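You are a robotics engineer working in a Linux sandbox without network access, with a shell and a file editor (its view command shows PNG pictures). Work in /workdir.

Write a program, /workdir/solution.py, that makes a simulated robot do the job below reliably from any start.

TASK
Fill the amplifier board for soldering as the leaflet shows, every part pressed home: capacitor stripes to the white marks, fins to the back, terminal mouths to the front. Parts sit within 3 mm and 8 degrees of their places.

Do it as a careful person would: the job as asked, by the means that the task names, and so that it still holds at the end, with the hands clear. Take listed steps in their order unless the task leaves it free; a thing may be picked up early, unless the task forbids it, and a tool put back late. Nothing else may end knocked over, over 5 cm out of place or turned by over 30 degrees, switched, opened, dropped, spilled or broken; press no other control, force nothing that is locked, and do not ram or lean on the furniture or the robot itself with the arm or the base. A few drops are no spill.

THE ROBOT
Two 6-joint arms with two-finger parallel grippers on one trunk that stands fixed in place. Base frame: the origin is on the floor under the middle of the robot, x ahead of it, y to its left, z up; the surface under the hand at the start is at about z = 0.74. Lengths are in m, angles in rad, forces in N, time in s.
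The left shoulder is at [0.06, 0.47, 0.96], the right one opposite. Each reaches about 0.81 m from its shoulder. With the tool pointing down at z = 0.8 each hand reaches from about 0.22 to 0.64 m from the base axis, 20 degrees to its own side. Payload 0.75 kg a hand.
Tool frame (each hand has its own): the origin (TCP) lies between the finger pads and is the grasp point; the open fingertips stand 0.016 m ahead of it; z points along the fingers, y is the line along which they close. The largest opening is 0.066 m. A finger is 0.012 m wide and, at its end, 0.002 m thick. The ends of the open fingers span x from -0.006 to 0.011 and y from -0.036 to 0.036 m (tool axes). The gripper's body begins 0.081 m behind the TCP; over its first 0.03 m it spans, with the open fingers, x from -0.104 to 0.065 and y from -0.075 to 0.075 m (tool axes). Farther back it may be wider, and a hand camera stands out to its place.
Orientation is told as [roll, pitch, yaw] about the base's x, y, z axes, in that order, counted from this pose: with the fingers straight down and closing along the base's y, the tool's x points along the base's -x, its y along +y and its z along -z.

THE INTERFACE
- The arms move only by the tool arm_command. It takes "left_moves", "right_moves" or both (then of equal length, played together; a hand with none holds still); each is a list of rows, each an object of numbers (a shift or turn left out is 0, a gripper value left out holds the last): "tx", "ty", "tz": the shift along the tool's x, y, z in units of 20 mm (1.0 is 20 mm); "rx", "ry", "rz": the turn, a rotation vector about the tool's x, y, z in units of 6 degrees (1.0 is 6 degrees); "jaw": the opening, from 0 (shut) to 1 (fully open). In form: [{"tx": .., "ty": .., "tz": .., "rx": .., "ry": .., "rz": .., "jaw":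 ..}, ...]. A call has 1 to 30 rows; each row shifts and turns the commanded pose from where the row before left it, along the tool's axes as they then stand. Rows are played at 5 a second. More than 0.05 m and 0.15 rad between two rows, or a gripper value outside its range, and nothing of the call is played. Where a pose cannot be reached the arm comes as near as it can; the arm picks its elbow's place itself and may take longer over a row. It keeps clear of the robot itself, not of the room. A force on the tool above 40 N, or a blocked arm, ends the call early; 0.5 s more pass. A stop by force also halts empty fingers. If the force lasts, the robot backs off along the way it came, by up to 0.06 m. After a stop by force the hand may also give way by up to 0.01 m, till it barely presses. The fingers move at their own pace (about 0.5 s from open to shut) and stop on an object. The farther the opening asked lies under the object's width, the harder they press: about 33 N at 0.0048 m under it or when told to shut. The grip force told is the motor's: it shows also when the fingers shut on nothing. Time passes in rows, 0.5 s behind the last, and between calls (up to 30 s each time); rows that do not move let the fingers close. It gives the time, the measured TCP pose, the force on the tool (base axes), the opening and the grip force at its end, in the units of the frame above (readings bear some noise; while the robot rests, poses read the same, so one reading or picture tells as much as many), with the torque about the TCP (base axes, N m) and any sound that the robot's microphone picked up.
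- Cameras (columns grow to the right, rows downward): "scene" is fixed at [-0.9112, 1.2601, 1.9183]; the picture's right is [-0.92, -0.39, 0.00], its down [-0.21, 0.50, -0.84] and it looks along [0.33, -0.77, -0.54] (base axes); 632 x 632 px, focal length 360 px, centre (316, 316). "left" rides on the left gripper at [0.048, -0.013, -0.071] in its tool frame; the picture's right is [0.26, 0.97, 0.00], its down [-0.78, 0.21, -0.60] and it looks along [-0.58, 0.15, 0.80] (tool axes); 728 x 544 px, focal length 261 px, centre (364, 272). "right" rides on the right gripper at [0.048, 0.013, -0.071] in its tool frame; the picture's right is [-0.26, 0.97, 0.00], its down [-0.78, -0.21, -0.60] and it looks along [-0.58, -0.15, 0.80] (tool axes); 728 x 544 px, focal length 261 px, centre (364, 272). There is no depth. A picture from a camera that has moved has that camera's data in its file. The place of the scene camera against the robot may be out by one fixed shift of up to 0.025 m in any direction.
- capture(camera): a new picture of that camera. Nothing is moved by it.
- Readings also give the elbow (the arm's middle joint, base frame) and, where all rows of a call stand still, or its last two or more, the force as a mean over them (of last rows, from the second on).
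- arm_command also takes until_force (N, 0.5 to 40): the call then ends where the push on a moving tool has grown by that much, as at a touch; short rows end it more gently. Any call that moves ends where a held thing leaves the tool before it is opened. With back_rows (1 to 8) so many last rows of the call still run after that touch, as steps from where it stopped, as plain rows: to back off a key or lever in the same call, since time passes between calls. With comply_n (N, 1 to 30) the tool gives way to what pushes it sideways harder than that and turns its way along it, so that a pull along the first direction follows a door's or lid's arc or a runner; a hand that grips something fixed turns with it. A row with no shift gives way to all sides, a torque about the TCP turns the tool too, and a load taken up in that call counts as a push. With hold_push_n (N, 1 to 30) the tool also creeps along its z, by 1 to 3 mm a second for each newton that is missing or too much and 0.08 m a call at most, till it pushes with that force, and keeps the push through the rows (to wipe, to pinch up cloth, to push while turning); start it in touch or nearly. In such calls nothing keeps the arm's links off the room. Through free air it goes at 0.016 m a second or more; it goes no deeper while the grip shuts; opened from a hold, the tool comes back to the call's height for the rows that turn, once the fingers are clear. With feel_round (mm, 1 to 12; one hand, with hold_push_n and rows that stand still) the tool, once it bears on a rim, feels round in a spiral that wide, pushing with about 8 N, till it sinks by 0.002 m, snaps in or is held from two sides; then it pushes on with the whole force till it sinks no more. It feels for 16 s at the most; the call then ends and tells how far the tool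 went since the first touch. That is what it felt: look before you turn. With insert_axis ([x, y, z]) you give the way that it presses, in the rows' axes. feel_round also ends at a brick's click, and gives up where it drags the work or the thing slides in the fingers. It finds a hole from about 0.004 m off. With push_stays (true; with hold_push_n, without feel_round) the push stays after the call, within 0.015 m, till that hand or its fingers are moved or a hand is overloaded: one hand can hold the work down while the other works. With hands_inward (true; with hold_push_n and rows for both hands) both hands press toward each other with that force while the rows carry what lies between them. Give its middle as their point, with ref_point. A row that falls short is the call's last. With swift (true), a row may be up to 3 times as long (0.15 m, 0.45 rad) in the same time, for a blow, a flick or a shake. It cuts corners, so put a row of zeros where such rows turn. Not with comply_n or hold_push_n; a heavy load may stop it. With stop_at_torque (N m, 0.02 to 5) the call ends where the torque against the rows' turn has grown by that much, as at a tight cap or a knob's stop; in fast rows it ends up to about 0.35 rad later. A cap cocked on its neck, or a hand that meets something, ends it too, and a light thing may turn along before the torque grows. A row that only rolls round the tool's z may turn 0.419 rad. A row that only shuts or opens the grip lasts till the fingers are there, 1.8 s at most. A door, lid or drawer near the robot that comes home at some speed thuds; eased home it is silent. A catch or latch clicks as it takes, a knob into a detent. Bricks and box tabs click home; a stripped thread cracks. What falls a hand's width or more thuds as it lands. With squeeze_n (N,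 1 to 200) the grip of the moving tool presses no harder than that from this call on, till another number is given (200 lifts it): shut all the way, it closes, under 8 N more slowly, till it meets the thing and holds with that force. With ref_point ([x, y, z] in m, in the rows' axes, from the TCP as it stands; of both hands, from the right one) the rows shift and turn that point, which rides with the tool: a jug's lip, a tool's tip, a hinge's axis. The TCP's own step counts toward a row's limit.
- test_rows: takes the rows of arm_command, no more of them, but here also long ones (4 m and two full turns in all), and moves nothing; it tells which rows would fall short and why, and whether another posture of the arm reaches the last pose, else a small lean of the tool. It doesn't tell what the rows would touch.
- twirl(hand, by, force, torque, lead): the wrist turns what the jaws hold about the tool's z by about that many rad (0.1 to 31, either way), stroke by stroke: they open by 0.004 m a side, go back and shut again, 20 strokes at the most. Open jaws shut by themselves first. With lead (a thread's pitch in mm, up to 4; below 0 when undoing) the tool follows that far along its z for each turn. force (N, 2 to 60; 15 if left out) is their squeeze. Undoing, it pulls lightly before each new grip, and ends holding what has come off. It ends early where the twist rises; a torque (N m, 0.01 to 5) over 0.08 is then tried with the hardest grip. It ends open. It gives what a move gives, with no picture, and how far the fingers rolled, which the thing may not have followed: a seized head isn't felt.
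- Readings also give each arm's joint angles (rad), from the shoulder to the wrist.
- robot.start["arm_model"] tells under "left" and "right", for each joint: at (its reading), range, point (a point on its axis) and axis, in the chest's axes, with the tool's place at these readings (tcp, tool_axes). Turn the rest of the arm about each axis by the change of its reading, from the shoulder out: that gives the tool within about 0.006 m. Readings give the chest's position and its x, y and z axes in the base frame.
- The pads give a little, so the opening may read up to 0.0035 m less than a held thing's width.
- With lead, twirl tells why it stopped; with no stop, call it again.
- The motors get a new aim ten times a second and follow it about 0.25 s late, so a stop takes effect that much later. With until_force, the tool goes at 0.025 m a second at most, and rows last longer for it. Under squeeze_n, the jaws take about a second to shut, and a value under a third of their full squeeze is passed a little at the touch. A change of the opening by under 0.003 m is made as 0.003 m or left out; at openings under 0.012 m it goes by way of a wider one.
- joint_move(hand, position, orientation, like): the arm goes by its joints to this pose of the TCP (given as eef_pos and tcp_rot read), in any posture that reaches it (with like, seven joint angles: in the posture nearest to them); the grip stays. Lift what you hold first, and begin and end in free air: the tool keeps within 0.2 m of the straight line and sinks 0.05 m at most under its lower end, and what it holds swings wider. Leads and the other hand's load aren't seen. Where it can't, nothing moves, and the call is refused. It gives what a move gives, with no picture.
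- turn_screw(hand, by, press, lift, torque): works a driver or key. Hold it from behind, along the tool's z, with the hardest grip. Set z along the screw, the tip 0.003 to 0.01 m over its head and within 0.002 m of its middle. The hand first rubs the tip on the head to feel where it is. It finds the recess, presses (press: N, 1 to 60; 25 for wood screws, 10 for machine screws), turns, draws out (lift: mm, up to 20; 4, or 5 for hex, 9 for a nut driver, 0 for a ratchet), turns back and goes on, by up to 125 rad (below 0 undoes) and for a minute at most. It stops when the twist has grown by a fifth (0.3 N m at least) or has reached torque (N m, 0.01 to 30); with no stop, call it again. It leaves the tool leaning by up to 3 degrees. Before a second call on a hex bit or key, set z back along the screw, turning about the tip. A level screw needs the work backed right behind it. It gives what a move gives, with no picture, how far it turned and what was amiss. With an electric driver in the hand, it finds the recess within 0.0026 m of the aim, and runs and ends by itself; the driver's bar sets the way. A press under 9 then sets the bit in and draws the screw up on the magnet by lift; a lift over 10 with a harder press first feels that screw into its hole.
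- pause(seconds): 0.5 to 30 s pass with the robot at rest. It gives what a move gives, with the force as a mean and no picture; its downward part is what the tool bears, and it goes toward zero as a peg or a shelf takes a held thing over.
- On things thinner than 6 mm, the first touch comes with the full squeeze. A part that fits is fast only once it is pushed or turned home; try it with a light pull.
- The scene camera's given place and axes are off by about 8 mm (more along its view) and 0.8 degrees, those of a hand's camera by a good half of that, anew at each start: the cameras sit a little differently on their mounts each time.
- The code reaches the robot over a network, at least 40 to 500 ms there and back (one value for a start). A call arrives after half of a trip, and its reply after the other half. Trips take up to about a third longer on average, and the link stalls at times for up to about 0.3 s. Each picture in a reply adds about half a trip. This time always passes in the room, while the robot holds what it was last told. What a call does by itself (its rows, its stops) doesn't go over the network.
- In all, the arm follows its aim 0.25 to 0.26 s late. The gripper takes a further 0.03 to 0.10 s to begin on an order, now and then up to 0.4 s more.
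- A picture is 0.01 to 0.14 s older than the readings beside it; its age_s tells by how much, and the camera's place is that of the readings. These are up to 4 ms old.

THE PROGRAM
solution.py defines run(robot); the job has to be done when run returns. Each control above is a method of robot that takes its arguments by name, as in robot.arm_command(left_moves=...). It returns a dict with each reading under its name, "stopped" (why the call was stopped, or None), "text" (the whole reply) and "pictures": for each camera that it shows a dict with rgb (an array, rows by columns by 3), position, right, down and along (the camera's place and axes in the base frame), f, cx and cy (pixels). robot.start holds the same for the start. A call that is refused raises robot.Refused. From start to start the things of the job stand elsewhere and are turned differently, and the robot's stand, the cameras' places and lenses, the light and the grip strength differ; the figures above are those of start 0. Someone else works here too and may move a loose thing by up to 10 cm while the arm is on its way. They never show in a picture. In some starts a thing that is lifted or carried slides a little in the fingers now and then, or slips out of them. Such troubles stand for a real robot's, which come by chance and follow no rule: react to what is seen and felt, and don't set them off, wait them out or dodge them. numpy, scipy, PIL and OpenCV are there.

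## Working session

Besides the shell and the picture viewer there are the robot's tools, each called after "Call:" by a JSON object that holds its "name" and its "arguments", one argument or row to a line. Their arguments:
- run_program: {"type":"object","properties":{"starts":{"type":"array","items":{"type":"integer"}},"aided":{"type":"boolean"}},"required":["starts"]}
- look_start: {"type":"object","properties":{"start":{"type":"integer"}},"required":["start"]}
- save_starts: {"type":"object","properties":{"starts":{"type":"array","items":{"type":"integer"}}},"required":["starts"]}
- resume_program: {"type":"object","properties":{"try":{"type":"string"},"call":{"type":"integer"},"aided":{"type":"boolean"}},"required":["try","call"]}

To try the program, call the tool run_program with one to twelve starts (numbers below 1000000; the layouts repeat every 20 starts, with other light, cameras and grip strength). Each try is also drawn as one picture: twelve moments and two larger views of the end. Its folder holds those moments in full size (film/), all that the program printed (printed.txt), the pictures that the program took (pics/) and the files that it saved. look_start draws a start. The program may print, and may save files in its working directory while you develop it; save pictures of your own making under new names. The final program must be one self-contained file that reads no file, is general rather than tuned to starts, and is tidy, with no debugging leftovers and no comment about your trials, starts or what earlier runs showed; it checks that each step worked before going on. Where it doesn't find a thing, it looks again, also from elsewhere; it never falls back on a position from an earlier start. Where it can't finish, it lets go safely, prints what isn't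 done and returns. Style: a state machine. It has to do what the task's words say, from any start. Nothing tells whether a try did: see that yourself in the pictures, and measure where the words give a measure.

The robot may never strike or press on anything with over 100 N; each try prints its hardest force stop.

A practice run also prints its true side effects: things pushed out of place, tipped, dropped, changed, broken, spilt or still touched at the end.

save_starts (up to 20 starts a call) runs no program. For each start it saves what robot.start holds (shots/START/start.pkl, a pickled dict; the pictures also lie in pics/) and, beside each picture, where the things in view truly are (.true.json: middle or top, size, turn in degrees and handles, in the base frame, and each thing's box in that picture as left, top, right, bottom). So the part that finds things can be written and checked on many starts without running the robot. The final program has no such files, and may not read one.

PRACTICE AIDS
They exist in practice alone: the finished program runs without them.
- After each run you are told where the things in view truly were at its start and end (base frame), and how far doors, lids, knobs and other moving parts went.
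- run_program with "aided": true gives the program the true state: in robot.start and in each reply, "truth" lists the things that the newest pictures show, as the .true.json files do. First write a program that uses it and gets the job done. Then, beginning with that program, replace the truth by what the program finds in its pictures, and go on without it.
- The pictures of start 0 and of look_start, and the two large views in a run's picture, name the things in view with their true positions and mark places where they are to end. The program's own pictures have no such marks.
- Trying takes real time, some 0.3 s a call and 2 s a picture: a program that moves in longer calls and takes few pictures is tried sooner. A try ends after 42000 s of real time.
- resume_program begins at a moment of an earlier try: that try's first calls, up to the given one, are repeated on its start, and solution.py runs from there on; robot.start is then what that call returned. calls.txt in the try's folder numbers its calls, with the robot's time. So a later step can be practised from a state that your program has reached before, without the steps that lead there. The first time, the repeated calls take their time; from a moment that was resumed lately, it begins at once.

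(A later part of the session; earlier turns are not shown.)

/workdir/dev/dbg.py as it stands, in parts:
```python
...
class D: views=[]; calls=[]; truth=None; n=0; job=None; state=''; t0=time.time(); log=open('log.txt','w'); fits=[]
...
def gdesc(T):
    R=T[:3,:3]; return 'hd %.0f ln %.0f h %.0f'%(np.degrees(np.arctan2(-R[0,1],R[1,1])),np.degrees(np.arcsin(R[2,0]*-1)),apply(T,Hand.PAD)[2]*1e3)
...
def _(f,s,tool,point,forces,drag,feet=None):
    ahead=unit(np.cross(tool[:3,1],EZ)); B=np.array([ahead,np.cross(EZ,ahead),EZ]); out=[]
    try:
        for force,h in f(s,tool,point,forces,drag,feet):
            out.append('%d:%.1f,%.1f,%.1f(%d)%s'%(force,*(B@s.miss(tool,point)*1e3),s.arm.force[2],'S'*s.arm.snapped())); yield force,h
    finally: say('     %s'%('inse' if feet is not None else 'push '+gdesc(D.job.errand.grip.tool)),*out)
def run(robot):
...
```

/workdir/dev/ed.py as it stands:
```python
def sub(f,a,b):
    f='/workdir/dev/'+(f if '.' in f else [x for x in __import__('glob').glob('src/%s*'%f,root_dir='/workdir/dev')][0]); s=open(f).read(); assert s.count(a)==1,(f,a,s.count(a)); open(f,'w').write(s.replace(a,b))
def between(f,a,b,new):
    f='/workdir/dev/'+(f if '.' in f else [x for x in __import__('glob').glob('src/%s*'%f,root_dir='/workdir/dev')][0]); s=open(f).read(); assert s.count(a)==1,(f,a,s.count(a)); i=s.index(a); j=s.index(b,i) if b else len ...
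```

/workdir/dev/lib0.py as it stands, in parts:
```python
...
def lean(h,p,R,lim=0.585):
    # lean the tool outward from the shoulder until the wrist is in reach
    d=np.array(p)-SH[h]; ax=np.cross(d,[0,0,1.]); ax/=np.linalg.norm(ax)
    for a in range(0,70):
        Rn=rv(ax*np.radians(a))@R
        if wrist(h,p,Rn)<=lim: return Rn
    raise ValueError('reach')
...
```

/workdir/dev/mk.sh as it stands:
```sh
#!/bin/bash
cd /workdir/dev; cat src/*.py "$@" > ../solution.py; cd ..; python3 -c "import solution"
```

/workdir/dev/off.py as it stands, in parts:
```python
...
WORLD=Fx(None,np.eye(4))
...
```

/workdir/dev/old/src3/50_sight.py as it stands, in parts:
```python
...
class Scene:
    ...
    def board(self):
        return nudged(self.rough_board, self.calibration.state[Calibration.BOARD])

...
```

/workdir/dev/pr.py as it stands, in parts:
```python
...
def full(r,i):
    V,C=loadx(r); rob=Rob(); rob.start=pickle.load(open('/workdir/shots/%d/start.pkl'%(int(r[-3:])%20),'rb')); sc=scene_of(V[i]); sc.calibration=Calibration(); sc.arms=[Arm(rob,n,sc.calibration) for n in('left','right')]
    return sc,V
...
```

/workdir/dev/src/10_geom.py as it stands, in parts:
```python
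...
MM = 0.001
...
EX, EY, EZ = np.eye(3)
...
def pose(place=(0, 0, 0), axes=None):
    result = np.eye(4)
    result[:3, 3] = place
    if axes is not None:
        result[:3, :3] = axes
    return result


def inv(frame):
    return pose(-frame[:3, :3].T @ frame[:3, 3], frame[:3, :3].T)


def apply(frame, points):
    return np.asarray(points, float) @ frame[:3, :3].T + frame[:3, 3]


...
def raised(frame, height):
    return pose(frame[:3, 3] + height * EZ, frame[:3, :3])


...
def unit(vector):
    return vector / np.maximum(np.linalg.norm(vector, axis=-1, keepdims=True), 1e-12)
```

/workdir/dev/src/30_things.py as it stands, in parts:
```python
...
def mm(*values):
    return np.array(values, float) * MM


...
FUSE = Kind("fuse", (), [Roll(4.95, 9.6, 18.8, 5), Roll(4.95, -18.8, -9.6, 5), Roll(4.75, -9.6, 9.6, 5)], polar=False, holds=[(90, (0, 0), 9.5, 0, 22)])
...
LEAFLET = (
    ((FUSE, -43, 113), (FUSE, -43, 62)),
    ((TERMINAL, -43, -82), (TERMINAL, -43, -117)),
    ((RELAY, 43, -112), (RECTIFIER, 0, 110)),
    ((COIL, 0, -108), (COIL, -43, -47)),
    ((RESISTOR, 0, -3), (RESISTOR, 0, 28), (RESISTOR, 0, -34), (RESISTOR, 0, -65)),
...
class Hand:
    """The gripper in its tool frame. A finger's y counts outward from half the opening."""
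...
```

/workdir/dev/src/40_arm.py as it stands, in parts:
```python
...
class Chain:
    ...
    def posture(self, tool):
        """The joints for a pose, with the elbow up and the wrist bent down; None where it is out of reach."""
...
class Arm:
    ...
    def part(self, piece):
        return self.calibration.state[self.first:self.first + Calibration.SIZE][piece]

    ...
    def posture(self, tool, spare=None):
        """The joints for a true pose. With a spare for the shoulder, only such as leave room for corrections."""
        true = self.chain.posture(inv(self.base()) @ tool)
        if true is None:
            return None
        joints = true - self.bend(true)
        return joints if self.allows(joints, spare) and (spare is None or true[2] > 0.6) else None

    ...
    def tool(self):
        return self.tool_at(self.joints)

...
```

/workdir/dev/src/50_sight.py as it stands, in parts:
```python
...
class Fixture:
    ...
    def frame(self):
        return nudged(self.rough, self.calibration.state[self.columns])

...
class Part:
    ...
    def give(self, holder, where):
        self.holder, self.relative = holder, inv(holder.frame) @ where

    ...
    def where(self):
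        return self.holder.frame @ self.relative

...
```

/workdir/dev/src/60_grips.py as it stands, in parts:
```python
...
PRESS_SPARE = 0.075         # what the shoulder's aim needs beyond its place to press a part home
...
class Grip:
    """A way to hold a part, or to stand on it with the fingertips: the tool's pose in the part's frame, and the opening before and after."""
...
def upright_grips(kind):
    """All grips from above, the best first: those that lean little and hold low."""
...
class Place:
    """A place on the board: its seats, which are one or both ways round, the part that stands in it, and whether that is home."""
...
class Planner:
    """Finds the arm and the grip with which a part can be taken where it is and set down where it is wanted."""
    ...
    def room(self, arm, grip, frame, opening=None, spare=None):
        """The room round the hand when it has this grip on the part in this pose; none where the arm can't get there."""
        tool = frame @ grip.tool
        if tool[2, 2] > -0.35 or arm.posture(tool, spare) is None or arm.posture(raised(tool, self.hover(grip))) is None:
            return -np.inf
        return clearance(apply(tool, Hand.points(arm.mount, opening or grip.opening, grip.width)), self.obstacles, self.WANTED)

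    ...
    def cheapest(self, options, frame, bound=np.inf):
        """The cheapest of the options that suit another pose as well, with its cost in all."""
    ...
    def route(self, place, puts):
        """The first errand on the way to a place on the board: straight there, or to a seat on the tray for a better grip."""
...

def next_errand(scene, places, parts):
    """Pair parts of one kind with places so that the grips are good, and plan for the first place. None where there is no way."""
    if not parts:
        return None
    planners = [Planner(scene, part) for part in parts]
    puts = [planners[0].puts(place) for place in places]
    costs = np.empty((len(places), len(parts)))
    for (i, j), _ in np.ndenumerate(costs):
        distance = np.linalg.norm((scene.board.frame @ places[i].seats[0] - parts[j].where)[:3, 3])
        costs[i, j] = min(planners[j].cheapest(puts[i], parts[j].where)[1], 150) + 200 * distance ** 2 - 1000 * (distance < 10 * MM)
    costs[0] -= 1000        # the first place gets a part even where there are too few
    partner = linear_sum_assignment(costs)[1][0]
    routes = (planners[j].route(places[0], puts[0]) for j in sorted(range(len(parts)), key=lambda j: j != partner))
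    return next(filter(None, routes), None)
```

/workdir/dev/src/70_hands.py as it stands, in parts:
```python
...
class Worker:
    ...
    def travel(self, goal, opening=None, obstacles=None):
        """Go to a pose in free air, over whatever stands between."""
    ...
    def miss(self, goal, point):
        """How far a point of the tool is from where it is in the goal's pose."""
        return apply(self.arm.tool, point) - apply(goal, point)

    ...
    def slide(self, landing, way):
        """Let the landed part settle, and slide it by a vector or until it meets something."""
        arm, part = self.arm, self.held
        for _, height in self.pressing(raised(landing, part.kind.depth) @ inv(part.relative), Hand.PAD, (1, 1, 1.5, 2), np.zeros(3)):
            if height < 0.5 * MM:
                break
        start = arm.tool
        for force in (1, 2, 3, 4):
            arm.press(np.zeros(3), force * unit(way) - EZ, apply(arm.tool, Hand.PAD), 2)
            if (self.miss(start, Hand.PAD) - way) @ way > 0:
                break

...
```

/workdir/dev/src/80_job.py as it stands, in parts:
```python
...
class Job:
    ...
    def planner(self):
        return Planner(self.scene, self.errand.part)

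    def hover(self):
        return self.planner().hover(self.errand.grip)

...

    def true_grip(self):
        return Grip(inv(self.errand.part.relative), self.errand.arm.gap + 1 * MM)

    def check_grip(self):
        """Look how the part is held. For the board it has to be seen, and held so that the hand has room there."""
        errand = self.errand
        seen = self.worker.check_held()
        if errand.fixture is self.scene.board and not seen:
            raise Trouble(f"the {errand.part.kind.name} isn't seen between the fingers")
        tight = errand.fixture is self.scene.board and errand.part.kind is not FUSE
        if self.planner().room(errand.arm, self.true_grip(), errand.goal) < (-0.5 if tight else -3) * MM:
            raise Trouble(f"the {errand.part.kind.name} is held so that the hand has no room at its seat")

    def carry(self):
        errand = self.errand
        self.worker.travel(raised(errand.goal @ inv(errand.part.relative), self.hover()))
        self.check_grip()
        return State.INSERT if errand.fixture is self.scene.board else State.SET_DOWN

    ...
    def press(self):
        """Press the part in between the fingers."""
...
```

```bash
cd /workdir/dev && cat off.py; head -30 pr.py; grep -n "TROUBLE" -B7 ../runs/031_start320/log.txt | sed 's/  */ /g' | cut -c1-170 | sed -n 9,18p;  grep -n "TROUBLE" -B3 -A8 ../runs/031_start313/log.txt | sed 's/  */ /g' | cut -c1-170 | sed -n 5,18p
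```

```text
from xv import *
class Fx:
    def __init__(s,shape,frame): s.shape,s.frame,s.rough,s.lost=shape,frame,frame,False
WORLD=Fx(None,np.eye(4))
def scene_of(d):
    sc=Scene.__new__(Scene); sc.tray,sc.board=Fx(Tray,d['tray']),Fx(Board,d['board']); sc.parts=[]; sc.held=None
    for n,F,h in d['parts']:
        p=Part(KINDS[n],WORLD,F,SURE); sc.parts.append(p)
        if h: sc.held=p
    return sc
def view_of(d):
    v=mkview(d); mask=np.zeros(v.free.shape,np.uint8)
    for f in Hand.fingers(d['gap']): cv2.fillConvexPoly(mask,cv2.convexHull(np.clip(v.project(apply(d['tool'],f))[0],-3000,3000).astype(np.int32)),1)
    v.free=cv2.dilate(mask,np.ones((7,7),np.uint8))==0
    return v
def truth_of(d,kind,P):
    k=kind.name.split()[-1]; T=[t for t in d['truth'] or [] if k in t['name'] and (k!='capacitor' or kind.name in t['name'])]
    return min(T,key=lambda t:np.linalg.norm(t['centre']-P)) if T else None
def tilt(F): return np.degrees(np.arccos(np.clip(F[2,2],-1,1)))
from off import *
class Rob: pass
def full(r,i):
    V,C=loadx(r); rob=Rob(); rob.start=pickle.load(open('/workdir/shots/%d/start.pkl'%(int(r[-3:])%20),'rb')); sc=scene_of(V[i]); sc.calibration=Calibration(); sc.arms=[Arm(rob,n,sc.calibration) for n in('left','right')]
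    return sc,V
def wd(T): R=T[:3,:3]; return 'h%.0f l%.0f s%.0f'%(np.degrees(np.arctan2(-R[0,1],R[1,1])),np.degrees(np.arcsin(-R[2,0])),np.degrees(np.arcsin(R[2,1])))
if __name__=='__main__':
    sc,V=full('028_start220',80); F=find_fallen(sc,[view_of(V[i]) for i in range(75,81)],RECTIFIER,apply(sc.tray.frame,mm(-30,240,8)))
    p=Part(RECTIFIER,WORLD,F,SURE,True); sc.parts.append(p); pl=Rescuer(sc,p); T=sc.tray.frame
    takes=pl.options(fallen_grips(p.kind,F[2,:3]),[F]); print(len(takes),[(round(c),wd(F@g.tool),g.width) for c,a,g,_ in takes[:3]])
    c,arm,g,_=takes[0]
    for b in pl.free_beds(g):
        c=pl.cost(arm,g,T@b)
        if c<np.inf: print((b[:3,3]*1e3).astype(int),round(c),[bool(pl.righting(T@b,x)) for x in(45,60,80,200)])
17- RECOVER -> CHOOSE 99 home 0
18-fuse [-43. 113.2] [-43. 113.3] left hd -90 ln 9 h 5 -> board call 99 t 225
19- appro v34 0.79/0.87 mv 0.4 fit 0.45 [-0.1 -0.8 0. ] [-0.4 -0. 0.7] gap 18.2 ([0.531, 0.111], -90.0, 22, 0.795)
20- grasp v35 0.79/0.85 mv 0.5 fit 0.68/0.68/0.69/0.69/0.69/0.69/0.69/0.69/0.69/0.69/0.27/0.29 [-1.6 -0.4 1.1] [-0. -9.4 0.1] gap 8.5 ([0.53, 0.114], -89.0, 22, 0.821)
21- carry v36 0.79/0.87 mv 0.3 fit 0.66/0.66 [ 0.1 -0. -0.1] [-0. 0. 0.] gap 8.5 ([0.532, 0.113], -90.0, 20, 0.835)
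22: TROUBLE INSERT a pose is out of reach call 112
--
38- press v44 0.71/0.78 mv 1.1 fit 0.58/0.58/0.60/0.59/0.59/0.61/0.27/0.29/0.60/0.62/0.18/0.16 [-0.7 -0.2 -0.9] [-0.3 -7.9 -0.6] gap 8.6 ([0.531, 0.113], -90.0, 15, 0.795
39- released unsnapped
40- relea v45 0.83/0.86 mv 0.4 fit 0.70 [ 0.1 -0.5 -0.4] [-0.8 -0.1 -0.7] gap 17.6 ([0.531, 0.113], -90.0, 15, 0.795)
17- RECOVER -> CHOOSE 121 home 0
18-fuse [-43. 62.2] [-43. 113.1] left hd -90 ln 15 h 6 -> board call 121 t 267
19- appro v34 0.81/0.74 mv 0.4 fit 0.46 [-0.1 0.4 -0. ] [-0.1 -0. 0. ] gap 18.2 ([0.531, 0.112], -90.0, 14, 0.795)
20- grasp v35 0.81/0.78 mv 0.3 fit 0.55/0.54/0.60/0.59/0.59/0.59/0.23/0.23/0.60/0.60/0.32/0.32 [-1.6 -0.1 0.8] [-0.1 -8.6 -0.3] gap 8.6 ([0.53, 0.114], -90.0, 15, 0.826)
21: TROUBLE GRASP the fuse is held so that the hand has no room at its seat call 129
22- RECOVER -> CARRY 131 home 0
23- carry v36 0.64/0.80 mv 0.0 fit 0.52/0.52/0.56/0.57/0.57/0.57/0.56/0.56/0.56/0.56/0.26/0.28 [-0.2 -0.1 0.2] [ 0. -0.4 0.3] gap 8.6 ([0.459, 0.044], -91.0, 12, 0.797)
24- set_d v37 0.69/0.65 mv 0.2 fit 0.53/0.58 [ 0. -0. 0.1] [0. 0. 0.1] gap 8.6 ([0.459, 0.046], -90.0, 12, 0.771)
25- land [-0.4 2.2 0.8] calls 12 1.8/1.9/2.2
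26- sink [ 1.3 -1.4 0.7]
27- relea v38 0.66/0.82 mv 0.3 fit 0.66 [ 1.1 -2. 0. ] [ 0. 0.1 -0.1] gap 17.8 ([0.461, 0.043], -90.0, 11, 0.758)
28-fuse [-43. 62.2] [-103.9 43. ] left hd -90 ln 15 h 6 -> board call 152 t 308
29- appro v39 0.70/0.81 mv 0.4 fit 0.67 [ 0.1 -0.1 -0.1] [-0.1 0. 0.1] gap 17.8 ([0.461, 0.043], -90.0, 11, 0.758)
```

```bash
cd /workdir/dev && cat > t.py <<'EOF'
from pr import *
for r,i in(('031_start317',34),('031_start322',34),('031_start308',34)):
    sc,V=full(r,i); arm=sc.arms[0]; P=[Place(*p) for p in LEAFLET[0]]
    p=min((p for p in sc.parts if p.kind is FUSE),key=lambda p:-p.where[1,3]); G=sc.board.frame@P[0].seats[0]; p.give(WORLD,raised(G,2.5*MM)); pl=Planner(sc,p)
    print(r,arm.shoulder,G[:3,3])
    for g in sorted(upright_grips(FUSE),key=lambda g:g.lean):
        if g.tool[0,1]>0 and -7<g.lean<31:
            print('  %3.0f'%g.lean,*['%5.1f'%(pl.room(arm,g,F,spare=s)*1e3) for F,s in((p.where,.03),(G,PRESS_SPARE),(G,None),(sc.board.frame@P[1].seats[0],PRESS_SPARE),(sc.tray.frame@pose(mm(-105,45,6.4)),.03),(sc.tray.frame@pose(mm(-105,-45,6.4)),.03))],np.round(arm.chain.posture(G@g.tool),2).tolist() if arm.chain.posture(G@g.tool) is not None else None)
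print(np.round(arm.chain.range,2).tolist())
EOF
./py t.py
```

```text
031_start317 [0.0599 0.4701 0.9601] [0.5255 0.1163 0.7978]
   -6  -inf  -inf  -inf  -inf  -inf  -inf [0.68, 1.17, 0.42, -0.08, 1.61, -0.88]
   -3  -inf  -inf   2.6  -inf   4.0  -inf [0.67, 1.1, 0.57, -0.04, 1.51, -0.89]
   -0   3.3   2.7   2.7  -inf   4.0  -inf [0.65, 1.05, 0.67, -0.0, 1.42, -0.91]
    3   3.4   2.8   2.8  -inf   4.0  -inf [0.64, 1.01, 0.75, 0.04, 1.35, -0.93]
    6   3.5   2.8   2.8  -inf   4.0  -inf [0.62, 0.97, 0.83, 0.09, 1.29, -0.96]
    9   3.6   2.7   2.7  -inf   4.0  -inf [0.61, 0.94, 0.89, 0.14, 1.22, -1.0]
   12   3.5   2.6   2.6  -inf   4.0  -inf [0.59, 0.91, 0.95, 0.19, 1.17, -1.04]
   15   3.1   2.7   2.7   2.7   4.0  -inf [0.58, 0.89, 1.0, 0.24, 1.12, -1.08]
   18   2.6   2.6   2.6   2.6   4.0  -inf [0.56, 0.87, 1.05, 0.3, 1.07, -1.13]
   21   2.1   2.1   2.1   2.1   3.5  -0.7 [0.55, 0.85, 1.09, 0.36, 1.03, -1.18]
   24   1.7   1.7   1.7   1.7   3.0  -0.7 [0.53, 0.84, 1.13, 0.43, 0.99, -1.24]
   27   1.2   1.2   1.2   1.2   2.6  -0.8 [0.52, 0.83, 1.17, 0.5, 0.96, -1.3]
   30   0.7   0.7   0.7   0.7   2.3  -0.3 [0.5, 0.82, 1.2, 0.58, 0.93, -1.37]
031_start322 [0.0599 0.4699 0.96  ] [0.5264 0.1127 0.7973]
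   -6  -inf  -inf  -inf  -inf  -inf  -inf [0.69, 1.22, 0.32, -0.08, 1.66, -0.89]
   -3  -inf  -inf  -inf  -inf   4.0  -inf [0.67, 1.13, 0.52, -0.04, 1.53, -0.9]
   -0   3.3   2.7   2.7  -inf   4.0  -inf [0.66, 1.07, 0.63, -0.0, 1.44, -0.91]
    3   3.4   2.8   2.8  -inf   4.0  -inf [0.64, 1.02, 0.72, 0.04, 1.37, -0.94]
    6   3.5   2.8   2.8  -inf   4.0  -inf [0.63, 0.99, 0.8, 0.09, 1.3, -0.96]
    9   3.6   2.7   2.7  -inf   4.0  -inf [0.61, 0.95, 0.86, 0.13, 1.24, -1.0]
   12   3.5   2.6   2.6  -inf   4.0  -inf [0.6, 0.93, 0.92, 0.19, 1.18, -1.03]
   15   3.1   2.7   2.7   2.7   4.0  -inf [0.58, 0.9, 0.98, 0.24, 1.13, -1.08]
   18   2.6   2.6   2.6   2.6   4.0  -inf [0.57, 0.88, 1.02, 0.3, 1.08, -1.13]
   21   2.1   2.1   2.1   2.1   3.5  -inf [0.55, 0.87, 1.07, 0.36, 1.04, -1.18]
   24   1.7   1.7   1.7   1.7   3.0  -0.8 [0.54, 0.85, 1.11, 0.43, 1.0, -1.24]
   27   1.2   1.2   1.2   1.2   2.6  -0.7 [0.52, 0.84, 1.15, 0.5, 0.97, -1.3]
   30   0.7   0.7   0.7   0.7   2.3  -0.3 [0.5, 0.83, 1.18, 0.57, 0.94, -1.37]
031_start308 [0.06   0.4698 0.96  ] [0.5334 0.1088 0.7981]
   -6  -inf  -inf  -inf  -inf  -inf  -inf None
   -3  -inf  -inf  -inf  -inf  -inf  -inf None
   -0  -inf  -inf  -inf  -inf   4.0  -inf [0.66, 1.14, 0.49, -0.0, 1.51, -0.92]
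    3   3.4   2.8   2.8  -inf   4.0  -inf [0.64, 1.08, 0.61, 0.04, 1.42, -0.94]
    6   3.5   2.8   2.8  -inf   4.0  -inf [0.63, 1.03, 0.7, 0.09, 1.35, -0.97]
    9   3.6   2.7   2.7  -inf   4.0  -inf [0.61, 1.0, 0.78, 0.13, 1.28, -1.0]
   12   3.5   2.6   2.6  -inf   4.0  -inf [0.6, 0.97, 0.84, 0.18, 1.22, -1.03]
   15   3.1   2.7   2.7  -inf   4.0  -inf [0.58, 0.94, 0.9, 0.24, 1.17, -1.08]
   18   2.6   2.6   2.6   2.6   4.0  -inf [0.57, 0.92, 0.96, 0.29, 1.12, -1.12]
   21   2.1   2.1   2.1   2.1   3.5  -inf [0.55, 0.9, 1.0, 0.36, 1.07, -1.17]
   24   1.7   1.7   1.7   1.7   3.0  -inf [0.53, 0.88, 1.05, 0.42, 1.03, -1.23]
   27   1.2   1.2   1.2   1.2   2.6  -0.7 [0.52, 0.87, 1.09, 0.49, 1.0, -1.29]
   30   0.7   0.7   0.7   0.7   2.3  -0.4 [0.5, 0.86, 1.12, 0.56, 0.97, -1.35]
[[-3.05, 3.05], [-1.82, 1.22], [0.03, 3.11], [-3.05, 3.05], [-1.83, 2.2], [-3.05, 3.05]]
```

```bash
cd /workdir/dev && cat > /tmp/e.py <<'EOF'
from ed import *
sub('70',"""        for force in (1, 2, 3, 4):
            arm.press(np.zeros(3), force * unit(way) - EZ, apply(arm.tool, Hand.PAD), 2)
            if (self.miss(start, Hand.PAD) - way) @ way > 0:
""","""        for force in (1, 2, 3, 4, 5.5, 7):
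            arm.press(np.zeros(3), force * unit(way) - EZ, apply(arm.tool, Hand.PAD), 2)
            if (way - self.miss(start, Hand.PAD)) @ unit(way) < (0 if force < 4 else 0.8 * MM):
""")
between('80',"    def true_grip(self):","    def check_grip",'''    def true_grip(self):
        """The grip as it is seen. A fuse swings level in its clips, so for them the hand keeps its planned lean."""
        errand, tool = self.errand, inv(self.errand.part.relative)
        if errand.part.kind is FUSE and errand.fixture is self.scene.board:
            tool = pose(apply(tool, Hand.PAD), errand.grip.tool[:3, :3]) @ pose(-Hand.PAD)
        return Grip(tool, errand.arm.gap + 1 * MM)

''')
sub('80',"self.worker.travel(raised(errand.goal @ inv(errand.part.relative), self.hover()))","self.worker.travel(raised(errand.goal @ self.true_grip().tool, self.hover()))")
between('60',"def next_errand(",None,'''def next_errand(scene, places, parts):
    """Pair parts of one kind with places so that the grips are good, and plan for the first place. None where there is no way."""
    if not parts:
        return None
    planners = [Planner(scene, part) for part in parts]
    distances = np.array([[np.linalg.norm((scene.board.frame @ place.seats[0] - part.where)[:3, 3]) for part in parts] for place in places])
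    puts = [planners[np.argmin(row)].puts(place) for place, row in zip(places, distances)]
    if distances[0].min() < 10 * MM:        # no other part can go where this one lies
        return planners[np.argmin(distances[0])].route(places[0], puts[0])
    costs = 200 * distances ** 2 + [[min(planner.cheapest(options, planner.part.where)[1], 150) for planner in planners] for options in puts]
    costs[0] -= 1000        # the first place gets a part even where there are too few
    partner = linear_sum_assignment(costs)[1][0]
    routes = (planners[j].route(places[0], puts[0]) for j in sorted(range(len(parts)), key=lambda j: j != partner))
    return next(filter(None, routes), None)
''')
sub('dbg.py',"('inse' if feet is not None else 'push '+gdesc(D.job.errand.grip.tool))","('inse' if feet is not None else 'settle' if forces[0]<2 else 'push '+gdesc(D.job.errand.grip.tool))")
EOF
./py /tmp/e.py; ./mk.sh dbg.py; cat ev.sh; du -sh /workdir/runs; df -h /workdir | tail -1
```

```text
#!/bin/bash
grep -h -E "DROP|find|FALLEN|TROUBLE|^stock|LAY_DOWN ->|left the tool" /workdir/runs/$1/log.txt | grep -v "has left the fingers" | sed -E 's/^(stock [0-9]+ [0-9]+).*/\1/; s/ +/ /g; s/array\(//; s/\[ /[/g; s/ t [0-9]+$//; s/(-?[0-9]{2,})\.[0-9]?/\1/g; s/TROUBLE /T /; s/ capacitor| block//; s/ row [0-9]+ of [0-9]+ at//; s/\[[^]]*\] (\[[^]]*\] (left|right) FALLEN)/\1/; s/call //' | cut -c1-150 | uniq -w 30
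5.5G	/workdir/runs
/dev/vda        252G  9.7G   72G  12% /
```

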